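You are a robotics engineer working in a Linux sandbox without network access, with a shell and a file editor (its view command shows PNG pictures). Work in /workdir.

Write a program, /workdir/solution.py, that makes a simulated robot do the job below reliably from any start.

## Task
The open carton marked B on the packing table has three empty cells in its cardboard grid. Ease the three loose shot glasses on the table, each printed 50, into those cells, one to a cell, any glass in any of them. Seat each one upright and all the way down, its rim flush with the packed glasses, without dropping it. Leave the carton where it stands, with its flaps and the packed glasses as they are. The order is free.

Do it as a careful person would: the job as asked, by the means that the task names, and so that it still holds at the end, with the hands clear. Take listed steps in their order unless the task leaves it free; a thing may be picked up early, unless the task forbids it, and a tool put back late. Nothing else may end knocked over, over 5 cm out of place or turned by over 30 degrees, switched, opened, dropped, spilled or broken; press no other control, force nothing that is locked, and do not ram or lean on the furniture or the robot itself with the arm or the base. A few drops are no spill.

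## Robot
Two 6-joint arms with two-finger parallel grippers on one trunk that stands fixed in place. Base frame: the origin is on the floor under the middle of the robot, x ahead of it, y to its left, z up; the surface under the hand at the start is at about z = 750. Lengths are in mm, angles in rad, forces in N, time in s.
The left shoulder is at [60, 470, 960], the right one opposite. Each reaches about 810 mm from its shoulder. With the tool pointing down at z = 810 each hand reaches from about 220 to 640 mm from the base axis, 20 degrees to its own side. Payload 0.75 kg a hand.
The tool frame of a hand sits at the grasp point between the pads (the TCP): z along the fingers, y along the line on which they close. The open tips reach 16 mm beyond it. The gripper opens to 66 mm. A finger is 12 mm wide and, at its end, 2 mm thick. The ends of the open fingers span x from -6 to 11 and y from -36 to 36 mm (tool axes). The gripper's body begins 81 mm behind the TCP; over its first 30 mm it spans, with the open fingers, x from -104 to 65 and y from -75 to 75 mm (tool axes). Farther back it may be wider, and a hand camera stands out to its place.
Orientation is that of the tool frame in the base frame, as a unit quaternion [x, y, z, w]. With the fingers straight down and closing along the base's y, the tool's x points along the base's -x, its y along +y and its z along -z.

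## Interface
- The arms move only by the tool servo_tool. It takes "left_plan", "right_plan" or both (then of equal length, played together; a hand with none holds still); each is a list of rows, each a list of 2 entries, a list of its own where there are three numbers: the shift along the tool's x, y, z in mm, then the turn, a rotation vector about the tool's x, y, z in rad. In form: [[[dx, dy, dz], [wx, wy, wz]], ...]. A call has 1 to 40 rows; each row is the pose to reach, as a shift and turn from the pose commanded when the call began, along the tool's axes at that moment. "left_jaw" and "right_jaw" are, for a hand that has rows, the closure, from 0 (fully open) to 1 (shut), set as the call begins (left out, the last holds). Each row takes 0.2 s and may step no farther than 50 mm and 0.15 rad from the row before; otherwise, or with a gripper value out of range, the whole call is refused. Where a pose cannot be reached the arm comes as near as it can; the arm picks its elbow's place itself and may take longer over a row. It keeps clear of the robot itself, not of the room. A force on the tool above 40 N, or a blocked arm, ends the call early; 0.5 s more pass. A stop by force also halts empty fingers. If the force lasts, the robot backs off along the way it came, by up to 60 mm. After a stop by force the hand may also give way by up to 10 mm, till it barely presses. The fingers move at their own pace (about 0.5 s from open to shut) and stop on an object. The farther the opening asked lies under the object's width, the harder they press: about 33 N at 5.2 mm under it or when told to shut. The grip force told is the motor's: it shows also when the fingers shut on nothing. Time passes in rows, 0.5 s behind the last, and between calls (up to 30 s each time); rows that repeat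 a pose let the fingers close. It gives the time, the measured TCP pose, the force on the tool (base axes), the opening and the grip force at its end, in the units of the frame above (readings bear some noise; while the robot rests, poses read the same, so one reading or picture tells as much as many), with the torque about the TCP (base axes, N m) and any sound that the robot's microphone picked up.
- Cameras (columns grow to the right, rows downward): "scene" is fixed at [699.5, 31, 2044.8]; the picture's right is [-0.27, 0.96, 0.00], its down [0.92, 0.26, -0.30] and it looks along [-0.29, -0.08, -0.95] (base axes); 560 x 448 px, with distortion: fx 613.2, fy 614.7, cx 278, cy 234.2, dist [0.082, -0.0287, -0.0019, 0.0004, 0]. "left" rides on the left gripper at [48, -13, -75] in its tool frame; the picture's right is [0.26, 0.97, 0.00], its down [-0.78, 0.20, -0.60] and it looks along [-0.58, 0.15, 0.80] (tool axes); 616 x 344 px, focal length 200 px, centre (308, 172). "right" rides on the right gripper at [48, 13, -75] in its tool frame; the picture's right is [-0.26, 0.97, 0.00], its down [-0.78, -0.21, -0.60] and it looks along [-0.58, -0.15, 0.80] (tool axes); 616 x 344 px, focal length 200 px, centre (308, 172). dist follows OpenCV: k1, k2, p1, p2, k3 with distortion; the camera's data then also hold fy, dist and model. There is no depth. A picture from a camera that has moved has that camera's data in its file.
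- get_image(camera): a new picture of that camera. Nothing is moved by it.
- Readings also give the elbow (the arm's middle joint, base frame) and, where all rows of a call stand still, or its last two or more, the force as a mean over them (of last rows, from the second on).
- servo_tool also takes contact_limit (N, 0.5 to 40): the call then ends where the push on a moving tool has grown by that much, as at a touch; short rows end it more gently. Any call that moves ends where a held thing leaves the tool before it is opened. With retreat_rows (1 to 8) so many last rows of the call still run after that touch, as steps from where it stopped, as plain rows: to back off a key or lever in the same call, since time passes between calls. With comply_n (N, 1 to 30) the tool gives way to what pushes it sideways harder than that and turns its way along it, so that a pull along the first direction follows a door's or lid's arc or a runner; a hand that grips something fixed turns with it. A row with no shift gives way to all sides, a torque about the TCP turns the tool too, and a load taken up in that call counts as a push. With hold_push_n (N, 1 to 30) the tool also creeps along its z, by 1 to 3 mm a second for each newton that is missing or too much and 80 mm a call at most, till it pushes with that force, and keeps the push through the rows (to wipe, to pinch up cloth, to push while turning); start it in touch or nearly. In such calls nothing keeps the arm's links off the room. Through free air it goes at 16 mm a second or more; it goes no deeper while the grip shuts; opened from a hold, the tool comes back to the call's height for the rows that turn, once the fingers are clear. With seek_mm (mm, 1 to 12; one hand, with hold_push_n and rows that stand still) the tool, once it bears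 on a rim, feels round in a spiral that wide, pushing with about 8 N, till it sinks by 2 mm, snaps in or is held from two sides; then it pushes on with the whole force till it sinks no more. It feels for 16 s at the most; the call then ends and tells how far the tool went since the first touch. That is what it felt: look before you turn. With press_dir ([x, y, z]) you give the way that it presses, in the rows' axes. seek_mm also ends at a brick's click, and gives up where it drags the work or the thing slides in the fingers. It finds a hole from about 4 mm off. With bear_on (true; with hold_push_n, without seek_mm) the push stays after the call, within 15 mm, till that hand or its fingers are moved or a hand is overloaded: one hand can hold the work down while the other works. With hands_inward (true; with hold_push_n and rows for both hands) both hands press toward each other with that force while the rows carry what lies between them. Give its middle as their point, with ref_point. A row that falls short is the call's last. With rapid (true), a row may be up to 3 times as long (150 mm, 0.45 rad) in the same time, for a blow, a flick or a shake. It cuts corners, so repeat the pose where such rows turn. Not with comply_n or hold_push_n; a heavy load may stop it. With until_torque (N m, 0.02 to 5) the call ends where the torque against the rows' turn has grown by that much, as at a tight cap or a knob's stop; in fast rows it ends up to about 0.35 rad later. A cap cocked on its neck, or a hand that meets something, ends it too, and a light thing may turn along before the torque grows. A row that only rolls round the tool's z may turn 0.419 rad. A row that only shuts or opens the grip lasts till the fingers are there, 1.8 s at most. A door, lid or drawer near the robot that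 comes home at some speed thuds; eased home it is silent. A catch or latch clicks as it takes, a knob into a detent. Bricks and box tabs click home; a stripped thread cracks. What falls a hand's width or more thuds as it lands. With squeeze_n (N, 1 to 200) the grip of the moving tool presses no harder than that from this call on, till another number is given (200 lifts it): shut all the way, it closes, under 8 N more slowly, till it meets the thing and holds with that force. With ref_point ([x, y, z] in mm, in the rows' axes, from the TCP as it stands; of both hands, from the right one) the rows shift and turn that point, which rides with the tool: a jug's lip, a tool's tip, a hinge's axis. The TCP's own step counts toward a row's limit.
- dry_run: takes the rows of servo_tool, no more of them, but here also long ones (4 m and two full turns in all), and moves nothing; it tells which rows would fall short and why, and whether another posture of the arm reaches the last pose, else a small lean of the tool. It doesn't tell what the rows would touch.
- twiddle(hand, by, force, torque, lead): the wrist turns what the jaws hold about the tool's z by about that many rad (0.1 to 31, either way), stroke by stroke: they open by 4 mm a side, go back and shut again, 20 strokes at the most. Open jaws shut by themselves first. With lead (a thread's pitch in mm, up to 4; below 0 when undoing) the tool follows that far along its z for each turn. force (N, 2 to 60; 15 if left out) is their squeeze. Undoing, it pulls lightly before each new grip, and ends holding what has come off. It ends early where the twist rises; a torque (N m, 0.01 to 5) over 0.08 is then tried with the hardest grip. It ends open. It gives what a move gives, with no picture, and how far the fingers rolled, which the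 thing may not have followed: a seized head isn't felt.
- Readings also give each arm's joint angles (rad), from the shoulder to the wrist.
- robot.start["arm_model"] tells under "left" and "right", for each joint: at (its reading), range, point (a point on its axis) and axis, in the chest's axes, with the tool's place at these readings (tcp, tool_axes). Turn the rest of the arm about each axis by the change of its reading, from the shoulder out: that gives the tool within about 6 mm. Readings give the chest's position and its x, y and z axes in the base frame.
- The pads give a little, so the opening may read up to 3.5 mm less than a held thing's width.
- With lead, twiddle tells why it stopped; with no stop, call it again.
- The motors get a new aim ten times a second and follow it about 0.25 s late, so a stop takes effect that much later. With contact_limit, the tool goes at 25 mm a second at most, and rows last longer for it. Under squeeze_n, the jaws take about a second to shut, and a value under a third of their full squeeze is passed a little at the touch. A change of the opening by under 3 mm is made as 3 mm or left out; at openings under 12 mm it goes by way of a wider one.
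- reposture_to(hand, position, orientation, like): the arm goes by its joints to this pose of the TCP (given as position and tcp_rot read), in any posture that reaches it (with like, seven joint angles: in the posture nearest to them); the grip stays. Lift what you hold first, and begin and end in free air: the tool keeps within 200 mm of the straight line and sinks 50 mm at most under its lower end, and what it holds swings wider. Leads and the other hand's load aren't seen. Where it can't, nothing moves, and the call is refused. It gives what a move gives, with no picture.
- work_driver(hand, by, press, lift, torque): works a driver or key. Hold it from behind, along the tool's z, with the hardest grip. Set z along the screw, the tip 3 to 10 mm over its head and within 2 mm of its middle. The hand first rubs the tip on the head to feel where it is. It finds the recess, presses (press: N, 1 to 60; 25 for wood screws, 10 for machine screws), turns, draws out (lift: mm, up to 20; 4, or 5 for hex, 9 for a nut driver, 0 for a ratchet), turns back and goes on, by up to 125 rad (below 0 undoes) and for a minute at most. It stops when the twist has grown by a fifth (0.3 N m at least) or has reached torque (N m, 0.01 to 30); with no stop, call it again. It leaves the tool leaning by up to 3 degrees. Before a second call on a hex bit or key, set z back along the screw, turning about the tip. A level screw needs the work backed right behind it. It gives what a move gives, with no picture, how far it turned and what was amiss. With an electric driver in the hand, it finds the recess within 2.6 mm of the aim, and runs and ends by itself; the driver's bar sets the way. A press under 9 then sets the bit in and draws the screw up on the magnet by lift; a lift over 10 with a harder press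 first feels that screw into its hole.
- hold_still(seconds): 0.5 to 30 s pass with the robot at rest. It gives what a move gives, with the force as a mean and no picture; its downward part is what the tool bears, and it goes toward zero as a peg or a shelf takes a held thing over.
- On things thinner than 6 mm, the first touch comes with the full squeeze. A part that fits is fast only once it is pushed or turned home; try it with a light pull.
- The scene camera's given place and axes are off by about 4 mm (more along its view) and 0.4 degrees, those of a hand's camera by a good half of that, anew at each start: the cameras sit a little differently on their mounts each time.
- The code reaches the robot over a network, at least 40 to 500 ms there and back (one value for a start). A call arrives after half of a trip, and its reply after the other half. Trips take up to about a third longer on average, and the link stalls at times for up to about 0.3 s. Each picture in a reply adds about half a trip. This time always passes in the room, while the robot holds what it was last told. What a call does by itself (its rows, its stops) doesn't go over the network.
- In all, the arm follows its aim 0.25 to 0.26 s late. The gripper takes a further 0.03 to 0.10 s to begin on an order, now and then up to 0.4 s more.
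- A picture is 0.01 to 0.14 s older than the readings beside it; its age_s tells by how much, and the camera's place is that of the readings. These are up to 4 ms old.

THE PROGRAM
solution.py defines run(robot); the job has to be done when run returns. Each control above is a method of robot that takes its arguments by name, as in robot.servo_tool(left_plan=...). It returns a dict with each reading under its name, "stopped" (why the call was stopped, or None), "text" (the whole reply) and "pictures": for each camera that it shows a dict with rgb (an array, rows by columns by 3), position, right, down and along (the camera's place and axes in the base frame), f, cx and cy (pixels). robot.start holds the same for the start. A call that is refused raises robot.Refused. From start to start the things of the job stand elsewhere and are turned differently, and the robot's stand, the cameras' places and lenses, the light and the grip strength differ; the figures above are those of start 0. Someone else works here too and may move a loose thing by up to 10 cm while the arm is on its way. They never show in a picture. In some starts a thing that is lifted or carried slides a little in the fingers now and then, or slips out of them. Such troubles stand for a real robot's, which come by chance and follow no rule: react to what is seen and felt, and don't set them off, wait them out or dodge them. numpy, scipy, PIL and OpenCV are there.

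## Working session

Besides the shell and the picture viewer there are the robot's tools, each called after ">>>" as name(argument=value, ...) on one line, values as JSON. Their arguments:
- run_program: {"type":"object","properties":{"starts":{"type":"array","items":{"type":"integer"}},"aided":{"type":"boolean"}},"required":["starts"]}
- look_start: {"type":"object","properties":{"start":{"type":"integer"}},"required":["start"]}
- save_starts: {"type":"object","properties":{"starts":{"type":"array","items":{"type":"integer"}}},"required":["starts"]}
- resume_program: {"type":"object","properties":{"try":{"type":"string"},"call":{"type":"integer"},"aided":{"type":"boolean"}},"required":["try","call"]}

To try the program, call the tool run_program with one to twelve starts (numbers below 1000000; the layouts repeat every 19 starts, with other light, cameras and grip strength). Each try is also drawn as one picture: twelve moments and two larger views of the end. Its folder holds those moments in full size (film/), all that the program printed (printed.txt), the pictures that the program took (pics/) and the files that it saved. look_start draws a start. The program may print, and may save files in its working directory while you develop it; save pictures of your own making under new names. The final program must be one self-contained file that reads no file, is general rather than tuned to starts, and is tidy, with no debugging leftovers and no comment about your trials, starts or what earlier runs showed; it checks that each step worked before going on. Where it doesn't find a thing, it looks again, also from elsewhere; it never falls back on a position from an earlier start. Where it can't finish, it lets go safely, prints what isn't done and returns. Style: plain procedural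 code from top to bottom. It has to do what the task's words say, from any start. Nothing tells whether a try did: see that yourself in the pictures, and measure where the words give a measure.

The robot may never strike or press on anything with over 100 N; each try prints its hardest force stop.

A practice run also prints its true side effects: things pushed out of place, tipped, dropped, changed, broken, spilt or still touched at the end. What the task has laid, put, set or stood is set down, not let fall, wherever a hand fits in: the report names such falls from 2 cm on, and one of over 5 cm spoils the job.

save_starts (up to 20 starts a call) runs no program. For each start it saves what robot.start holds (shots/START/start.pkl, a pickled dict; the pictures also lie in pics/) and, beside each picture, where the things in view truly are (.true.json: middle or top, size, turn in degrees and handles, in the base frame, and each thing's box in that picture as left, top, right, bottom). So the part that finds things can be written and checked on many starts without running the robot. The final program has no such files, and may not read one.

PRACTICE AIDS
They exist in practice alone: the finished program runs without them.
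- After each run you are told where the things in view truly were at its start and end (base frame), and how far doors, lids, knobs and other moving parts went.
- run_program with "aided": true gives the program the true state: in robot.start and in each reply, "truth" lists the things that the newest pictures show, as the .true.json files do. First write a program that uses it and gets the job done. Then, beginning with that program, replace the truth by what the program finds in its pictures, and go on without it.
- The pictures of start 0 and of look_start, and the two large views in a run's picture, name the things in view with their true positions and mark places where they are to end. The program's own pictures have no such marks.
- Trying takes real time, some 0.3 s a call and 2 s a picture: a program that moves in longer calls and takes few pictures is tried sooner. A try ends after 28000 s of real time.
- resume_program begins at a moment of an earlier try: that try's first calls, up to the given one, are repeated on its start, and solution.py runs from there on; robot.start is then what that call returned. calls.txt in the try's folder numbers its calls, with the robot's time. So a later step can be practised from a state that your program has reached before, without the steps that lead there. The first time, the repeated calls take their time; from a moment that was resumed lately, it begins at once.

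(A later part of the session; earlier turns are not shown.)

>>> run_program(starts=[380005,418010,513011,608018,703001,817002,912003,988007,266009,171014])

```text
start 380005: the program ran to its end; ended at 312 s after 178 calls; force stops 0; side effects: none; picture: runs/016_start380005/film.png
truly, at the start (base frame, mm): glass middle [334.0, 261.0, 781.0], turned -89.0 degrees; carton B top [370.0, -50.0, 753.0], turned -180.0 degrees; glass middle [343.0, -386.0, 781.0], turned -90.0 degrees; glass middle [431.0, 124.0, 781.0], turned 92.0 degrees; carton b narrow flap middle [370.0, 66.0, 826.0], turned to 170.0 degrees (shut 0.0, open 170.0); carton b wide flap middle [370.0, -183.0, 829.0], turned to 170.0 degrees (shut 0.0, open 170.0); carton b near dust flap middle [248.0, -50.0, 834.0], turned to 125.0 degrees (shut 0.0, open 125.0); glass middle [342.0, -105.0, 784.0], turned -173.0 degrees; glass middle [287.0, -105.0, 784.0], turned -18.0 degrees; glass middle [342.0, 5.0, 784.0], turned 37.0 degrees; glass middle [452.0, 5.0, 784.0], turned 33.0 degrees; divider middle [370.0, -50.0, 781.0], turned 180.0 degrees; carton b far dust flap middle [488.0, -50.0, 836.0], turned to 112.0 degrees (shut 0.0, open 125.0); glass middle [287.0, -50.0, 784.0], turned -144.0 degrees; glass middle [397.0, -50.0, 784.0], turned -118.0 degrees; carton middle [370.0, -50.0, 784.0], turned -180.0 degrees
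truly, at the end (base frame, mm): glass middle [396.0, 5.0, 784.0], turned -112.0 degrees; glass middle [398.0, -105.0, 784.0], turned -48.0 degrees; glass middle [342.0, -50.0, 784.0], turned 122.0 degrees; carton b wide flap middle [370.0, -183.0, 829.0], turned to 170.0 degrees (shut 0.0, open 170.0); glass middle [287.0, -105.0, 784.0], turned -18.0 degrees; glass middle [342.0, -105.0, 784.0], turned -173.0 degrees; carton b near dust flap middle [248.0, -50.0, 834.0], turned to 125.0 degrees (shut 0.0, open 125.0); carton b narrow flap middle [370.0, 66.0, 826.0], turned to 170.0 degrees (shut 0.0, open 170.0); glass middle [452.0, -105.0, 784.0], turned -33.0 degrees; glass middle [287.0, -50.0, 784.0], turned -144.0 degrees; divider middle [370.0, -50.0, 781.0], turned -180.0 degrees; carton middle [370.0, -50.0, 784.0], turned -180.0 degrees; glass middle [397.0, -50.0, 784.0], turned -118.0 degrees; carton b far dust flap middle [488.0, -50.0, 836.0], turned to 112.0 degrees (shut 0.0, open 125.0); glass middle [452.0, -50.0, 784.0], turned 96.0 degrees
truly, parts that move: carton b narrow flap turns from 0 (shut) to 170 (open) degrees: 170 at the start, 170 to 170 on the way, 170 at the end; carton b wide flap turns from 0 (shut) to 170 (open) degrees: 170 at the start, 170 to 170 on the way, 170 at the end; carton b near dust flap turns from 0 (shut) to 125 (open) degrees: 125 at the start, 125 to 125 on the way, 125 at the end; carton b far dust flap turns from 0 (shut) to 125 (open) degrees: 112 at the start, 112 to 112 on the way, 112 at the end; parcel scale tare button slides from 0 (shut) to 2 (open) mm: -0 at the start, -0 to -0 on the way, -0 at the end
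All cells hold a glass, flush with the packed ones.

start 418010: the program ran to its end; ended at 307 s after 173 calls; force stops 0; side effects: none; picture: runs/016_start418010/film.png
truly, at the start (base frame, mm): glass middle [282.0, 186.0, 781.0], turned -3.0 degrees; carton B top [354.0, -100.0, 753.0], turned 180.0 degrees; glass middle [486.0, -362.0, 781.0], turned 3.0 degrees; glass middle [432.0, 261.0, 781.0], turned 1.0 degrees; carton b narrow flap middle [354.0, 16.0, 826.0], turned to 170.0 degrees (shut 0.0, open 170.0); glass middle [326.0, -45.0, 784.0], turned 37.0 degrees; carton b wide flap middle [354.0, -233.0, 829.0], turned to 170.0 degrees (shut 0.0, open 170.0); carton b near dust flap middle [232.0, -100.0, 834.0], turned to 125.0 degrees (shut 0.0, open 125.0); glass middle [271.0, -45.0, 784.0], turned 120.0 degrees; glass middle [436.0, -45.0, 784.0], turned 33.0 degrees; carton b far dust flap middle [472.0, -100.0, 836.0], turned to 112.0 degrees (shut 0.0, open 125.0); divider middle [354.0, -100.0, 781.0], turned 180.0 degrees; glass middle [381.0, -100.0, 784.0], turned -118.0 degrees; carton middle [354.0, -100.0, 784.0], turned 180.0 degrees; glass middle [326.0, -155.0, 784.0], turned -173.0 degrees; glass middle [271.0, -100.0, 784.0], turned -144.0 degrees
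truly, at the end (base frame, mm): glass middle [381.0, -45.0, 784.0], turned -16.0 degrees; carton B top [354.0, -100.0, 753.0], turned 180.0 degrees; glass middle [381.0, -154.0, 784.0], turned 48.0 degrees; glass middle [326.0, -99.0, 784.0], turned -13.0 degrees; carton b wide flap middle [354.0, -233.0, 829.0], turned to 170.0 degrees (shut 0.0, open 170.0); glass middle [271.0, -155.0, 784.0], turned -18.0 degrees; glass middle [326.0, -155.0, 784.0], turned -173.0 degrees; carton b near dust flap middle [232.0, -100.0, 834.0], turned to 125.0 degrees (shut 0.0, open 125.0); glass middle [436.0, -155.0, 784.0], turned -33.0 degrees; glass middle [271.0, -100.0, 784.0], turned -144.0 degrees; divider middle [353.0, -100.0, 781.0], turned -179.0 degrees; carton middle [354.0, -100.0, 784.0], turned 180.0 degrees; glass middle [381.0, -100.0, 784.0], turned -118.0 degrees; carton b far dust flap middle [472.0, -100.0, 836.0], turned to 112.0 degrees (shut 0.0, open 125.0); glass middle [436.0, -100.0, 784.0], turned 96.0 degrees; order card middle [534.0, 575.0, 751.0], turned 180.0 degrees
truly, parts that move: carton b narrow flap turns from 0 (shut) to 170 (open) degrees: 170 at the start, 170 to 170 on the way, 170 at the end; carton b wide flap turns from 0 (shut) to 170 (open) degrees: 170 at the start, 170 to 170 on the way, 170 at the end; carton b near dust flap turns from 0 (shut) to 125 (open) degrees: 125 at the start, 125 to 125 on the way, 125 at the end; carton b far dust flap turns from 0 (shut) to 125 (open) degrees: 112 at the start, 112 to 112 on the way, 112 at the end; parcel scale tare button slides from 0 (shut) to 2 (open) mm: -0 at the start, -0 to -0 on the way, -0 at the end
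All cells hold a glass, flush with the packed ones.

start 513011: the program ran to its end; ended at 302 s after 173 calls; force stops 0; side effects: none; picture: runs/016_start513011/film.png
truly, at the start (base frame, mm): glass middle [327.0, 282.0, 781.0], turned -176.0 degrees; carton B top [370.0, -15.0, 753.0], turned 180.0 degrees; glass middle [466.0, -266.0, 781.0], turned 180.0 degrees; glass middle [469.0, 284.0, 781.0], turned 92.0 degrees; carton b near dust flap middle [248.0, -15.0, 834.0], turned to 125.0 degrees (shut 0.0, open 125.0); carton b narrow flap middle [370.0, 101.0, 826.0], turned to 170.0 degrees (shut 0.0, open 170.0); carton b wide flap middle [370.0, -148.0, 829.0], turned to 170.0 degrees (shut 0.0, open 170.0); glass middle [287.0, -70.0, 784.0], turned -18.0 degrees; glass middle [342.0, -70.0, 784.0], turned -173.0 degrees; glass middle [287.0, -15.0, 784.0], turned -144.0 degrees; divider middle [370.0, -15.0, 781.0], turned 180.0 degrees; carton middle [370.0, -15.0, 784.0], turned 180.0 degrees; glass middle [288.0, 40.0, 784.0], turned 120.0 degrees; glass middle [397.0, -15.0, 784.0], turned -118.0 degrees; carton b far dust flap middle [488.0, -15.0, 836.0], turned to 112.0 degrees (shut 0.0, open 125.0); glass middle [343.0, 40.0, 784.0], turned 37.0 degrees
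truly, at the end (base frame, mm): glass middle [344.0, -16.0, 784.0], turned 168.0 degrees; carton B top [370.0, -15.0, 753.0], turned 180.0 degrees; glass middle [400.0, -69.0, 784.0], turned -148.0 degrees; glass middle [397.0, 40.0, 784.0], turned 59.0 degrees; carton b wide flap middle [370.0, -148.0, 829.0], turned to 170.0 degrees (shut 0.0, open 170.0); parcel scale tare button middle [494.0, 365.0, 769.0], slid to -0.0 (shut 0.0, open 2.0); carton b narrow flap middle [370.0, 101.0, 826.0], turned to 170.0 degrees (shut 0.0, open 170.0); parcel scale middle [580.0, 420.0, 759.0], turned -90.0 degrees; glass middle [287.0, -70.0, 784.0], turned -18.0 degrees; glass middle [342.0, -70.0, 784.0], turned -173.0 degrees; carton b near dust flap middle [248.0, -15.0, 834.0], turned to 125.0 degrees (shut 0.0, open 125.0); glass middle [288.0, 40.0, 784.0], turned 120.0 degrees; glass middle [342.0, 40.0, 784.0], turned 37.0 degrees; glass middle [452.0, -70.0, 784.0], turned -33.0 degrees; glass middle [287.0, -15.0, 784.0], turned -144.0 degrees; divider middle [371.0, -15.0, 781.0], turned -180.0 degrees
truly, parts that move: carton b near dust flap turns from 0 (shut) to 125 (open) degrees: 125 at the start, 125 to 125 on the way, 125 at the end; carton b narrow flap turns from 0 (shut) to 170 (open) degrees: 170 at the start, 170 to 170 on the way, 170 at the end; carton b wide flap turns from 0 (shut) to 170 (open) degrees: 170 at the start, 170 to 170 on the way, 170 at the end; carton b far dust flap turns from 0 (shut) to 125 (open) degrees: 112 at the start, 112 to 112 on the way, 112 at the end; parcel scale tare button slides from 0 (shut) to 2 (open) mm: -0 at the start, -0 to -0 on the way, -0 at the end; label printer power button slides from 0 (shut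) to 2 (open) mm: -0 at the start, -0 to -0 on the way, -0 at the end; label printer print button slides from 0 (shut) to 2 (open) mm: -0 at the start, -0 to -0 on the way, -0 at the end
All cells hold a glass, flush with the packed ones.

start 608018: the program ran to its end; ended at 375 s after 177 calls; force stops 0; side effects: none; picture: runs/016_start608018/film.png
truly, at the start (base frame, mm): glass middle [299.0, 167.0, 781.0], turned -85.0 degrees; carton B top [358.0, 0.0, 753.0], turned 180.0 degrees; glass middle [484.0, -294.0, 781.0], turned 173.0 degrees; glass middle [393.0, 265.0, 781.0], turned 180.0 degrees; carton b wide flap middle [358.0, -133.0, 829.0], turned to 170.0 degrees (shut 0.0, open 170.0); carton b narrow flap middle [358.0, 116.0, 826.0], turned to 170.0 degrees (shut 0.0, open 170.0); carton b near dust flap middle [236.0, 0.0, 834.0], turned to 125.0 degrees (shut 0.0, open 125.0); glass middle [330.0, -55.0, 784.0], turned -173.0 degrees; glass middle [275.0, -55.0, 784.0], turned -18.0 degrees; divider middle [358.0, 0.0, 781.0], turned 180.0 degrees; carton b far dust flap middle [476.0, 0.0, 836.0], turned to 112.0 degrees (shut 0.0, open 125.0); glass middle [440.0, -55.0, 784.0], turned -33.0 degrees; glass middle [275.0, 0.0, 784.0], turned -144.0 degrees; glass middle [385.0, 0.0, 784.0], turned -118.0 degrees; carton middle [358.0, 0.0, 784.0], turned 180.0 degrees; glass middle [331.0, 55.0, 784.0], turned 37.0 degrees
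truly, at the end (base frame, mm): glass middle [327.0, 0.0, 784.0], turned -48.0 degrees; carton B top [357.0, -1.0, 753.0], turned 179.0 degrees; glass middle [384.0, -55.0, 784.0], turned -147.0 degrees; glass middle [384.0, 53.0, 784.0], turned 154.0 degrees; carton b wide flap middle [355.0, -134.0, 829.0], turned to 170.0 degrees (shut 0.0, open 170.0); carton b narrow flap middle [358.0, 114.0, 826.0], turned to 169.7 degrees (shut 0.0, open 170.0); parcel scale tare button middle [544.0, 415.0, 769.0], slid to -0.0 (shut 0.0, open 2.0); glass middle [274.0, -56.0, 784.0], turned -19.0 degrees; glass middle [328.0, -57.0, 784.0], turned -175.0 degrees; glass middle [275.0, 55.0, 784.0], turned 119.0 degrees; glass middle [328.0, 53.0, 784.0], turned 34.0 degrees; parcel scale middle [630.0, 470.0, 759.0], turned -90.0 degrees; carton b near dust flap middle [235.0, 0.0, 834.0], turned to 125.0 degrees (shut 0.0, open 125.0); glass middle [439.0, -57.0, 784.0], turned -34.0 degrees; glass middle [440.0, 53.0, 784.0], turned 33.0 degrees
truly, parts that move: carton b wide flap turns from 0 (shut) to 170 (open) degrees: 170 at the start, 169.9 to 170 on the way, 170 at the end; carton b narrow flap turns from 0 (shut) to 170 (open) degrees: 170 at the start, 169.7 to 170 on the way, 169.7 at the end; carton b near dust flap turns from 0 (shut) to 125 (open) degrees: 125 at the start, 125 to 125 on the way, 125 at the end; carton b far dust flap turns from 0 (shut) to 125 (open) degrees: 112 at the start, 112 to 112 on the way, 112 at the end; parcel scale tare button slides from 0 (shut) to 2 (open) mm: -0 at the start, -0 to -0 on the way, -0 at the end
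All cells hold a glass, flush with the packed ones.

start 703001: the program ran to its end; ended at 328 s after 172 calls; force stops 0; side effects: none; picture: runs/016_start703001/film.png
truly, at the start (base frame, mm): glass middle [295.0, 161.0, 781.0], turned 180.0 degrees; carton B top [370.0, -84.0, 753.0], turned 180.0 degrees; glass middle [255.0, -390.0, 781.0], turned 178.0 degrees; glass middle [447.0, 167.0, 781.0], turned -96.0 degrees; carton b narrow flap middle [370.0, 32.0, 826.0], turned to 170.0 degrees (shut 0.0, open 170.0); carton b near dust flap middle [248.0, -84.0, 834.0], turned to 125.0 degrees (shut 0.0, open 125.0); glass middle [342.0, -29.0, 784.0], turned 37.0 degrees; glass middle [287.0, -29.0, 784.0], turned 120.0 degrees; carton b far dust flap middle [488.0, -84.0, 836.0], turned to 112.0 degrees (shut 0.0, open 125.0); carton b wide flap middle [370.0, -217.0, 829.0], turned to 170.0 degrees (shut 0.0, open 170.0); glass middle [452.0, -29.0, 784.0], turned 33.0 degrees; divider middle [370.0, -84.0, 781.0], turned 180.0 degrees; glass middle [397.0, -84.0, 784.0], turned -118.0 degrees; glass middle [287.0, -84.0, 784.0], turned -144.0 degrees; carton middle [370.0, -84.0, 784.0], turned 180.0 degrees; glass middle [452.0, -84.0, 784.0], turned 96.0 degrees
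truly, at the end (base frame, mm): glass middle [397.0, -29.0, 784.0], turned 170.0 degrees; carton B top [370.0, -83.0, 753.0], turned 180.0 degrees; glass middle [398.0, -139.0, 784.0], turned -144.0 degrees; glass middle [342.0, -84.0, 784.0], turned -103.0 degrees; carton b wide flap middle [370.0, -216.0, 829.0], turned to 170.0 degrees (shut 0.0, open 170.0); glass middle [287.0, -138.0, 784.0], turned -18.0 degrees; glass middle [342.0, -139.0, 784.0], turned -173.0 degrees; carton b near dust flap middle [247.0, -83.0, 834.0], turned to 125.0 degrees (shut 0.0, open 125.0); glass middle [452.0, -138.0, 784.0], turned -34.0 degrees; glass middle [287.0, -83.0, 784.0], turned -144.0 degrees; parcel scale middle [580.0, 420.0, 759.0], turned -90.0 degrees; divider middle [369.0, -83.0, 781.0], turned -179.0 degrees; carton middle [370.0, -83.0, 784.0], turned 180.0 degrees; glass middle [397.0, -83.0, 784.0], turned -118.0 degrees; carton b far dust flap middle [488.0, -83.0, 836.0], turned to 112.0 degrees (shut 0.0, open 125.0); carton b narrow flap middle [370.0, 33.0, 826.0], turned to 170.0 degrees (shut 0.0, open 170.0)
truly, parts that move: carton b narrow flap turns from 0 (shut) to 170 (open) degrees: 170 at the start, 170 to 170 on the way, 170 at the end; carton b near dust flap turns from 0 (shut) to 125 (open) degrees: 125 at the start, 125 to 125 on the way, 125 at the end; carton b far dust flap turns from 0 (shut) to 125 (open) degrees: 112 at the start, 112 to 112 on the way, 112 at the end; carton b wide flap turns from 0 (shut) to 170 (open) degrees: 170 at the start, 170 to 170 on the way, 170 at the end; parcel scale tare button slides from 0 (shut) to 2 (open) mm: -0 at the start, -0 to -0 on the way, -0 at the end; label printer power button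 slides from 0 (shut) to 2 (open) mm: -0 at the start, -0 to -0 on the way, -0 at the end
All cells hold a glass, flush with the packed ones.

start 817002: the program ran to its end; ended at 327 s after 189 calls; force stops 0; side effects: none; picture: runs/016_start817002/film.png
truly, at the start (base frame, mm): glass middle [302.0, 346.0, 781.0], turned 90.0 degrees; carton B top [370.0, 17.0, 753.0], turned 180.0 degrees; glass middle [349.0, -283.0, 781.0], turned 7.0 degrees; glass middle [433.0, 199.0, 781.0], turned -1.0 degrees; carton b near dust flap middle [248.0, 17.0, 834.0], turned to 125.0 degrees (shut 0.0, open 125.0); carton b wide flap middle [370.0, -116.0, 829.0], turned to 170.0 degrees (shut 0.0, open 170.0); carton b narrow flap middle [370.0, 133.0, 826.0], turned to 170.0 degrees (shut 0.0, open 170.0); glass middle [287.0, -38.0, 784.0], turned -18.0 degrees; glass middle [342.0, -38.0, 784.0], turned -173.0 degrees; glass middle [288.0, 17.0, 784.0], turned -144.0 degrees; divider middle [370.0, 17.0, 781.0], turned 180.0 degrees; carton middle [370.0, 17.0, 784.0], turned 180.0 degrees; carton b far dust flap middle [488.0, 17.0, 836.0], turned to 112.0 degrees (shut 0.0, open 125.0); glass middle [288.0, 72.0, 784.0], turned 120.0 degrees; glass middle [398.0, 17.0, 784.0], turned -118.0 degrees; glass middle [343.0, 72.0, 784.0], turned 37.0 degrees
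truly, at the end (base frame, mm): glass middle [342.0, 16.0, 784.0], turned 66.0 degrees; carton B top [370.0, 17.0, 753.0], turned 180.0 degrees; glass middle [400.0, -38.0, 784.0], turned 31.0 degrees; glass middle [399.0, 72.0, 784.0], turned 19.0 degrees; parcel scale tare button middle [494.0, 415.0, 769.0], slid to -0.0 (shut 0.0, open 2.0); carton b narrow flap middle [370.0, 133.0, 826.0], turned to 170.0 degrees (shut 0.0, open 170.0); carton b wide flap middle [370.0, -116.0, 829.0], turned to 170.0 degrees (shut 0.0, open 170.0); parcel scale middle [580.0, 470.0, 759.0], turned -90.0 degrees; glass middle [288.0, 72.0, 784.0], turned 120.0 degrees; glass middle [343.0, 72.0, 784.0], turned 37.0 degrees; carton b near dust flap middle [248.0, 17.0, 834.0], turned to 125.0 degrees (shut 0.0, open 125.0); glass middle [287.0, -38.0, 784.0], turned -18.0 degrees; glass middle [342.0, -38.0, 784.0], turned -173.0 degrees; glass middle [453.0, 72.0, 784.0], turned 33.0 degrees; glass middle [288.0, 17.0, 784.0], turned -144.0 degrees
truly, parts that move: carton b near dust flap turns from 0 (shut) to 125 (open) degrees: 125 at the start, 125 to 125 on the way, 125 at the end; carton b wide flap turns from 0 (shut) to 170 (open) degrees: 170 at the start, 170 to 170 on the way, 170 at the end; carton b narrow flap turns from 0 (shut) to 170 (open) degrees: 170 at the start, 170 to 170 on the way, 170 at the end; carton b far dust flap turns from 0 (shut) to 125 (open) degrees: 112 at the start, 112 to 112 on the way, 112 at the end; parcel scale tare button slides from 0 (shut) to 2 (open) mm: -0 at the start, -0 to -0 on the way, -0 at the end; label printer power button slides from 0 (shut) to 2 (open) mm: -0 at the start, -0 to -0 on the way, -0 at the end;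 label printer print button slides from 0 (shut) to 2 (open) mm: -0 at the start, -0 to -0 on the way, -0 at the end
All cells hold a glass, flush with the packed ones.

start 912003: the program ran to its end; ended at 346 s after 177 calls; force stops 0; side effects: none; picture: runs/016_start912003/film.png
truly, at the start (base frame, mm): glass middle [266.0, 168.0, 781.0], turned -175.0 degrees; carton B top [353.0, -100.0, 753.0], turned 180.0 degrees; glass middle [425.0, -333.0, 781.0], turned -91.0 degrees; glass middle [370.0, 249.0, 781.0], turned 1.0 degrees; carton b wide flap middle [353.0, -233.0, 829.0], turned to 170.0 degrees (shut 0.0, open 170.0); carton b far dust flap middle [471.0, -100.0, 836.0], turned to 112.0 degrees (shut 0.0, open 125.0); carton b narrow flap middle [353.0, 16.0, 826.0], turned to 170.0 degrees (shut 0.0, open 170.0); glass middle [435.0, -155.0, 784.0], turned -33.0 degrees; glass middle [325.0, -155.0, 784.0], turned -173.0 degrees; glass middle [380.0, -100.0, 784.0], turned -118.0 degrees; divider middle [353.0, -100.0, 781.0], turned 180.0 degrees; glass middle [435.0, -100.0, 784.0], turned 96.0 degrees; carton middle [353.0, -100.0, 784.0], turned 180.0 degrees; carton b near dust flap middle [231.0, -100.0, 834.0], turned to 125.0 degrees (shut 0.0, open 125.0); glass middle [270.0, -155.0, 784.0], turned -18.0 degrees; glass middle [270.0, -100.0, 784.0], turned -144.0 degrees
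truly, at the end (base frame, mm): glass middle [379.0, -44.0, 784.0], turned 176.0 degrees; carton B top [353.0, -100.0, 753.0], turned -180.0 degrees; glass middle [381.0, -155.0, 784.0], turned -92.0 degrees; glass middle [324.0, -98.0, 784.0], turned -4.0 degrees; carton b wide flap middle [353.0, -233.0, 829.0], turned to 170.0 degrees (shut 0.0, open 170.0); glass middle [270.0, -155.0, 784.0], turned -18.0 degrees; glass middle [325.0, -155.0, 784.0], turned -173.0 degrees; carton b near dust flap middle [231.0, -100.0, 834.0], turned to 125.0 degrees (shut 0.0, open 125.0); glass middle [435.0, -155.0, 784.0], turned -33.0 degrees; glass middle [270.0, -100.0, 784.0], turned -144.0 degrees; divider middle [352.0, -99.0, 781.0], turned -180.0 degrees; carton middle [353.0, -100.0, 784.0], turned -180.0 degrees; glass middle [380.0, -100.0, 784.0], turned -118.0 degrees; carton b far dust flap middle [471.0, -100.0, 836.0], turned to 112.0 degrees (shut 0.0, open 125.0); glass middle [435.0, -100.0, 784.0], turned 96.0 degrees; carton b narrow flap middle [353.0, 16.0, 826.0], turned to 170.0 degrees (shut 0.0, open 170.0)
truly, parts that move: carton b wide flap turns from 0 (shut) to 170 (open) degrees: 170 at the start, 170 to 170 on the way, 170 at the end; carton b far dust flap turns from 0 (shut) to 125 (open) degrees: 112 at the start, 112 to 112 on the way, 112 at the end; carton b narrow flap turns from 0 (shut) to 170 (open) degrees: 170 at the start, 170 to 170 on the way, 170 at the end; carton b near dust flap turns from 0 (shut) to 125 (open) degrees: 125 at the start, 125 to 125 on the way, 125 at the end; parcel scale tare button slides from 0 (shut) to 2 (open) mm: -0 at the start, -0 to -0 on the way, -0 at the end
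All cells hold a glass, flush with the packed ones.

start 988007: the program ran to its end; ended at 320 s after 172 calls; force stops 0; side effects: none; picture: runs/016_start988007/film.png
truly, at the start (base frame, mm): glass middle [351.0, 208.0, 781.0], turned 87.0 degrees; carton B top [380.0, 0.0, 753.0], turned -180.0 degrees; glass middle [359.0, -335.0, 781.0], turned 174.0 degrees; glass middle [463.0, 264.0, 781.0], turned -1.0 degrees; carton b wide flap middle [380.0, -133.0, 829.0], turned to 170.0 degrees (shut 0.0, open 170.0); carton b near dust flap middle [258.0, 0.0, 834.0], turned to 125.0 degrees (shut 0.0, open 125.0); glass middle [352.0, -55.0, 784.0], turned -173.0 degrees; glass middle [297.0, -55.0, 784.0], turned -18.0 degrees; divider middle [380.0, 0.0, 781.0], turned 180.0 degrees; carton b narrow flap middle [380.0, 116.0, 826.0], turned to 170.0 degrees (shut 0.0, open 170.0); glass middle [297.0, 0.0, 784.0], turned -144.0 degrees; carton b far dust flap middle [498.0, 0.0, 836.0], turned to 112.0 degrees (shut 0.0, open 125.0); carton middle [380.0, 0.0, 784.0], turned -180.0 degrees; glass middle [407.0, 0.0, 784.0], turned -118.0 degrees; glass middle [462.0, -55.0, 784.0], turned -33.0 degrees; glass middle [462.0, 0.0, 784.0], turned 96.0 degrees
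truly, at the end (base frame, mm): glass middle [353.0, -2.0, 784.0], turned 78.0 degrees; carton B top [380.0, 0.0, 753.0], turned 180.0 degrees; glass middle [409.0, -54.0, 784.0], turned -151.0 degrees; glass middle [407.0, 54.0, 784.0], turned -28.0 degrees; carton b wide flap middle [380.0, -133.0, 829.0], turned to 170.0 degrees (shut 0.0, open 170.0); carton b narrow flap middle [380.0, 116.0, 826.0], turned to 170.0 degrees (shut 0.0, open 170.0); glass middle [297.0, -55.0, 784.0], turned -18.0 degrees; glass middle [297.0, 55.0, 784.0], turned 120.0 degrees; glass middle [352.0, -55.0, 784.0], turned -173.0 degrees; glass middle [352.0, 55.0, 784.0], turned 37.0 degrees; carton b near dust flap middle [258.0, 0.0, 834.0], turned to 125.0 degrees (shut 0.0, open 125.0); glass middle [463.0, -55.0, 784.0], turned -33.0 degrees; glass middle [462.0, 55.0, 784.0], turned 33.0 degrees
truly, parts that move: carton b wide flap turns from 0 (shut) to 170 (open) degrees: 170 at the start, 170 to 170 on the way, 170 at the end; carton b near dust flap turns from 0 (shut) to 125 (open) degrees: 125 at the start, 125 to 125 on the way, 125 at the end; carton b narrow flap turns from 0 (shut) to 170 (open) degrees: 170 at the start, 170 to 170 on the way, 170 at the end; carton b far dust flap turns from 0 (shut) to 125 (open) degrees: 112 at the start, 112 to 112 on the way, 112 at the end; parcel scale tare button slides from 0 (shut) to 2 (open) mm: -0 at the start, -0 to -0 on the way, -0 at the end
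All cells hold a glass, flush with the packed ones.

start 266009: the program ran to its end; ended at 341 s after 173 calls; force stops 0; side effects: none; picture: runs/016_start266009/film.png
truly, at the start (base frame, mm): glass middle [311.0, 337.0, 781.0], turned -2.0 degrees; carton B top [361.0, -50.0, 753.0], turned -180.0 degrees; glass middle [303.0, -263.0, 781.0], turned 3.0 degrees; glass middle [465.0, 225.0, 781.0], turned -88.0 degrees; carton b wide flap middle [361.0, -183.0, 829.0], turned to 170.0 degrees (shut 0.0, open 170.0); carton b near dust flap middle [239.0, -50.0, 834.0], turned to 125.0 degrees (shut 0.0, open 125.0); glass middle [333.0, -105.0, 784.0], turned -173.0 degrees; divider middle [361.0, -50.0, 781.0], turned 180.0 degrees; carton b far dust flap middle [479.0, -50.0, 836.0], turned to 112.0 degrees (shut 0.0, open 125.0); glass middle [388.0, -50.0, 784.0], turned -118.0 degrees; glass middle [278.0, -105.0, 784.0], turned -18.0 degrees; carton middle [361.0, -50.0, 784.0], turned -180.0 degrees; glass middle [278.0, -50.0, 784.0], turned -144.0 degrees; carton b narrow flap middle [361.0, 66.0, 826.0], turned to 170.0 degrees (shut 0.0, open 170.0); glass middle [443.0, -105.0, 784.0], turned -33.0 degrees; glass middle [333.0, 5.0, 784.0], turned 37.0 degrees
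truly, at the end (base frame, mm): glass middle [391.0, 4.0, 784.0], turned -28.0 degrees; carton B top [362.0, -49.0, 753.0], turned 180.0 degrees; glass middle [388.0, -105.0, 784.0], turned -25.0 degrees; glass middle [334.0, -49.0, 784.0], turned -108.0 degrees; carton b wide flap middle [361.0, -182.0, 829.0], turned to 170.0 degrees (shut 0.0, open 170.0); parcel scale tare button middle [544.0, 365.0, 769.0], slid to -0.0 (shut 0.0, open 2.0); glass middle [279.0, -104.0, 784.0], turned -18.0 degrees; glass middle [334.0, -104.0, 784.0], turned -173.0 degrees; carton b narrow flap middle [362.0, 67.0, 826.0], turned to 170.0 degrees (shut 0.0, open 170.0); carton b near dust flap middle [239.0, -49.0, 834.0], turned to 125.0 degrees (shut 0.0, open 125.0); glass middle [444.0, -105.0, 784.0], turned -34.0 degrees; glass middle [279.0, -49.0, 784.0], turned -144.0 degrees; divider middle [362.0, -50.0, 781.0], turned 180.0 degrees; carton middle [362.0, -49.0, 784.0], turned 180.0 degrees; glass middle [389.0, -49.0, 784.0], turned -118.0 degrees; carton b far dust flap middle [480.0, -50.0, 836.0], turned to 112.0 degrees (shut 0.0, open 125.0)
truly, parts that move: carton b wide flap turns from 0 (shut) to 170 (open) degrees: 170 at the start, 170 to 170 on the way, 170 at the end; carton b near dust flap turns from 0 (shut) to 125 (open) degrees: 125 at the start, 125 to 125 on the way, 125 at the end; carton b far dust flap turns from 0 (shut) to 125 (open) degrees: 112 at the start, 112 to 112 on the way, 112 at the end; carton b narrow flap turns from 0 (shut) to 170 (open) degrees: 170 at the start, 170 to 170 on the way, 170 at the end; parcel scale tare button slides from 0 (shut) to 2 (open) mm: -0 at the start, -0 to -0 on the way, -0 at the end
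All cells hold a glass, flush with the packed ones.

start 171014: the program ran to its end; ended at 352 s after 177 calls; force stops 0; side effects: none; picture: runs/016_start171014/film.png
truly, at the start (base frame, mm): glass middle [363.0, 188.0, 781.0], turned -96.0 degrees; carton B top [367.0, 0.0, 753.0], turned -180.0 degrees; glass middle [397.0, -322.0, 781.0], turned -179.0 degrees; glass middle [485.0, 174.0, 781.0], turned 0.0 degrees; carton b narrow flap middle [367.0, 116.0, 826.0], turned to 170.0 degrees (shut 0.0, open 170.0); carton b near dust flap middle [245.0, 0.0, 834.0], turned to 125.0 degrees (shut 0.0, open 125.0); carton b wide flap middle [367.0, -133.0, 829.0], turned to 170.0 degrees (shut 0.0, open 170.0); glass middle [339.0, 55.0, 784.0], turned 37.0 degrees; glass middle [284.0, 55.0, 784.0], turned 120.0 degrees; carton b far dust flap middle [485.0, 0.0, 836.0], turned to 112.0 degrees (shut 0.0, open 125.0); divider middle [367.0, 0.0, 781.0], turned 180.0 degrees; glass middle [284.0, 0.0, 784.0], turned -144.0 degrees; glass middle [284.0, -55.0, 784.0], turned -18.0 degrees; glass middle [449.0, 55.0, 784.0], turned 33.0 degrees; glass middle [394.0, 0.0, 784.0], turned -118.0 degrees; carton middle [367.0, 0.0, 784.0], turned -180.0 degrees
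truly, at the end (base frame, mm): glass middle [341.0, -1.0, 784.0], turned -77.0 degrees; carton B top [367.0, 0.0, 753.0], turned 180.0 degrees; glass middle [395.0, -53.0, 784.0], turned -147.0 degrees; glass middle [395.0, 56.0, 784.0], turned 30.0 degrees; carton b wide flap middle [367.0, -133.0, 829.0], turned to 170.0 degrees (shut 0.0, open 170.0); carton b narrow flap middle [367.0, 116.0, 826.0], turned to 170.0 degrees (shut 0.0, open 170.0); glass middle [285.0, 55.0, 784.0], turned 120.0 degrees; glass middle [338.0, 55.0, 784.0], turned 35.0 degrees; glass middle [284.0, -55.0, 784.0], turned -18.0 degrees; glass middle [339.0, -55.0, 784.0], turned -173.0 degrees; carton b near dust flap middle [245.0, 0.0, 834.0], turned to 125.0 degrees (shut 0.0, open 125.0); glass middle [450.0, 55.0, 784.0], turned 33.0 degrees; glass middle [449.0, -55.0, 784.0], turned -34.0 degrees
truly, parts that move: carton b narrow flap turns from 0 (shut) to 170 (open) degrees: 170 at the start, 170 to 170 on the way, 170 at the end; carton b near dust flap turns from 0 (shut) to 125 (open) degrees: 125 at the start, 125 to 125 on the way, 125 at the end; carton b wide flap turns from 0 (shut) to 170 (open) degrees: 170 at the start, 170 to 170 on the way, 170 at the end; carton b far dust flap turns from 0 (shut) to 125 (open) degrees: 112 at the start, 112 to 112 on the way, 112 at the end; parcel scale tare button slides from 0 (shut) to 2 (open) mm: -0 at the start, -0 to -0 on the way, -0 at the end
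All cells hold a glass, flush with the packed ones.
```

View /workdir/runs/016_start608018/film.png

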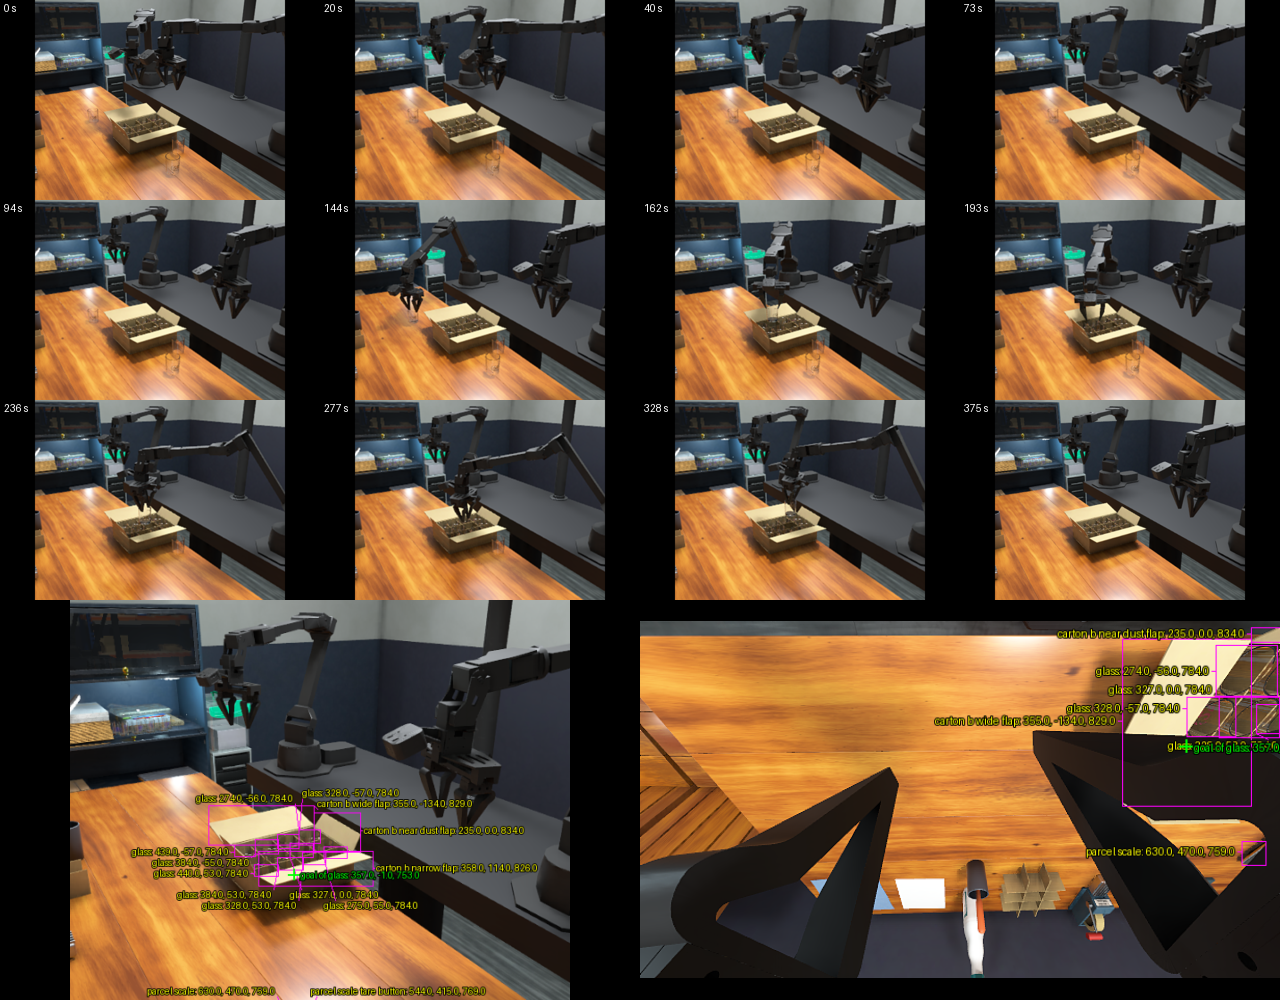

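```bash
cd /workdir; cmp solution.py runs/016_start608018/solution.py && echo same; cp solution.py sol_final.py; for r in runs/016_*; do echo -n "$(ls $r/pics/*.png | wc -l) "; done; echo; grep -n "#" solution.py | grep -v "# ---" | cut -c1-120
```

```text
same
45 45 45 45 45 45 45 45 45 45 
13:# Arms: shoulder, link lengths, and the joint range that keeps the elbow bent.
18:# The least that friction makes a moving joint trail its command.
21:# Outline of a finger's end as its camera sees it: x, y beyond the pad, z.
27:# Glass: its frame is at the middle of the rim, z up.
32:# Carton: its frame is in the middle, level with the packed rims, x along the
33:# long side, y toward the narrow flap.
39:# Flaps: outward direction, length, and rise above the horizontal.
297:    # A rim is darker than what is lit, and greyer than what lies in shadow.
386:# A model is a set of points on thin lines: bright divider tops and dark rims.
387:# Each point has a tangent, a sign (+1 bright, -1 dark) and the cell it is in.
563:    # Beyond the narrow flap lies the table, which is redder than the wide flap.
633:# Viewpoints of the left hand: x, y, z, heading and lean in degrees, and the opening.
641:# The same, with x and y counted from the middle of the carton.
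859:# A job names an arm, a glass (by its rim), a cell and the tool's lean and
860:# headings; once the glass is gripped, also its pose in the tool's frame (held).
```

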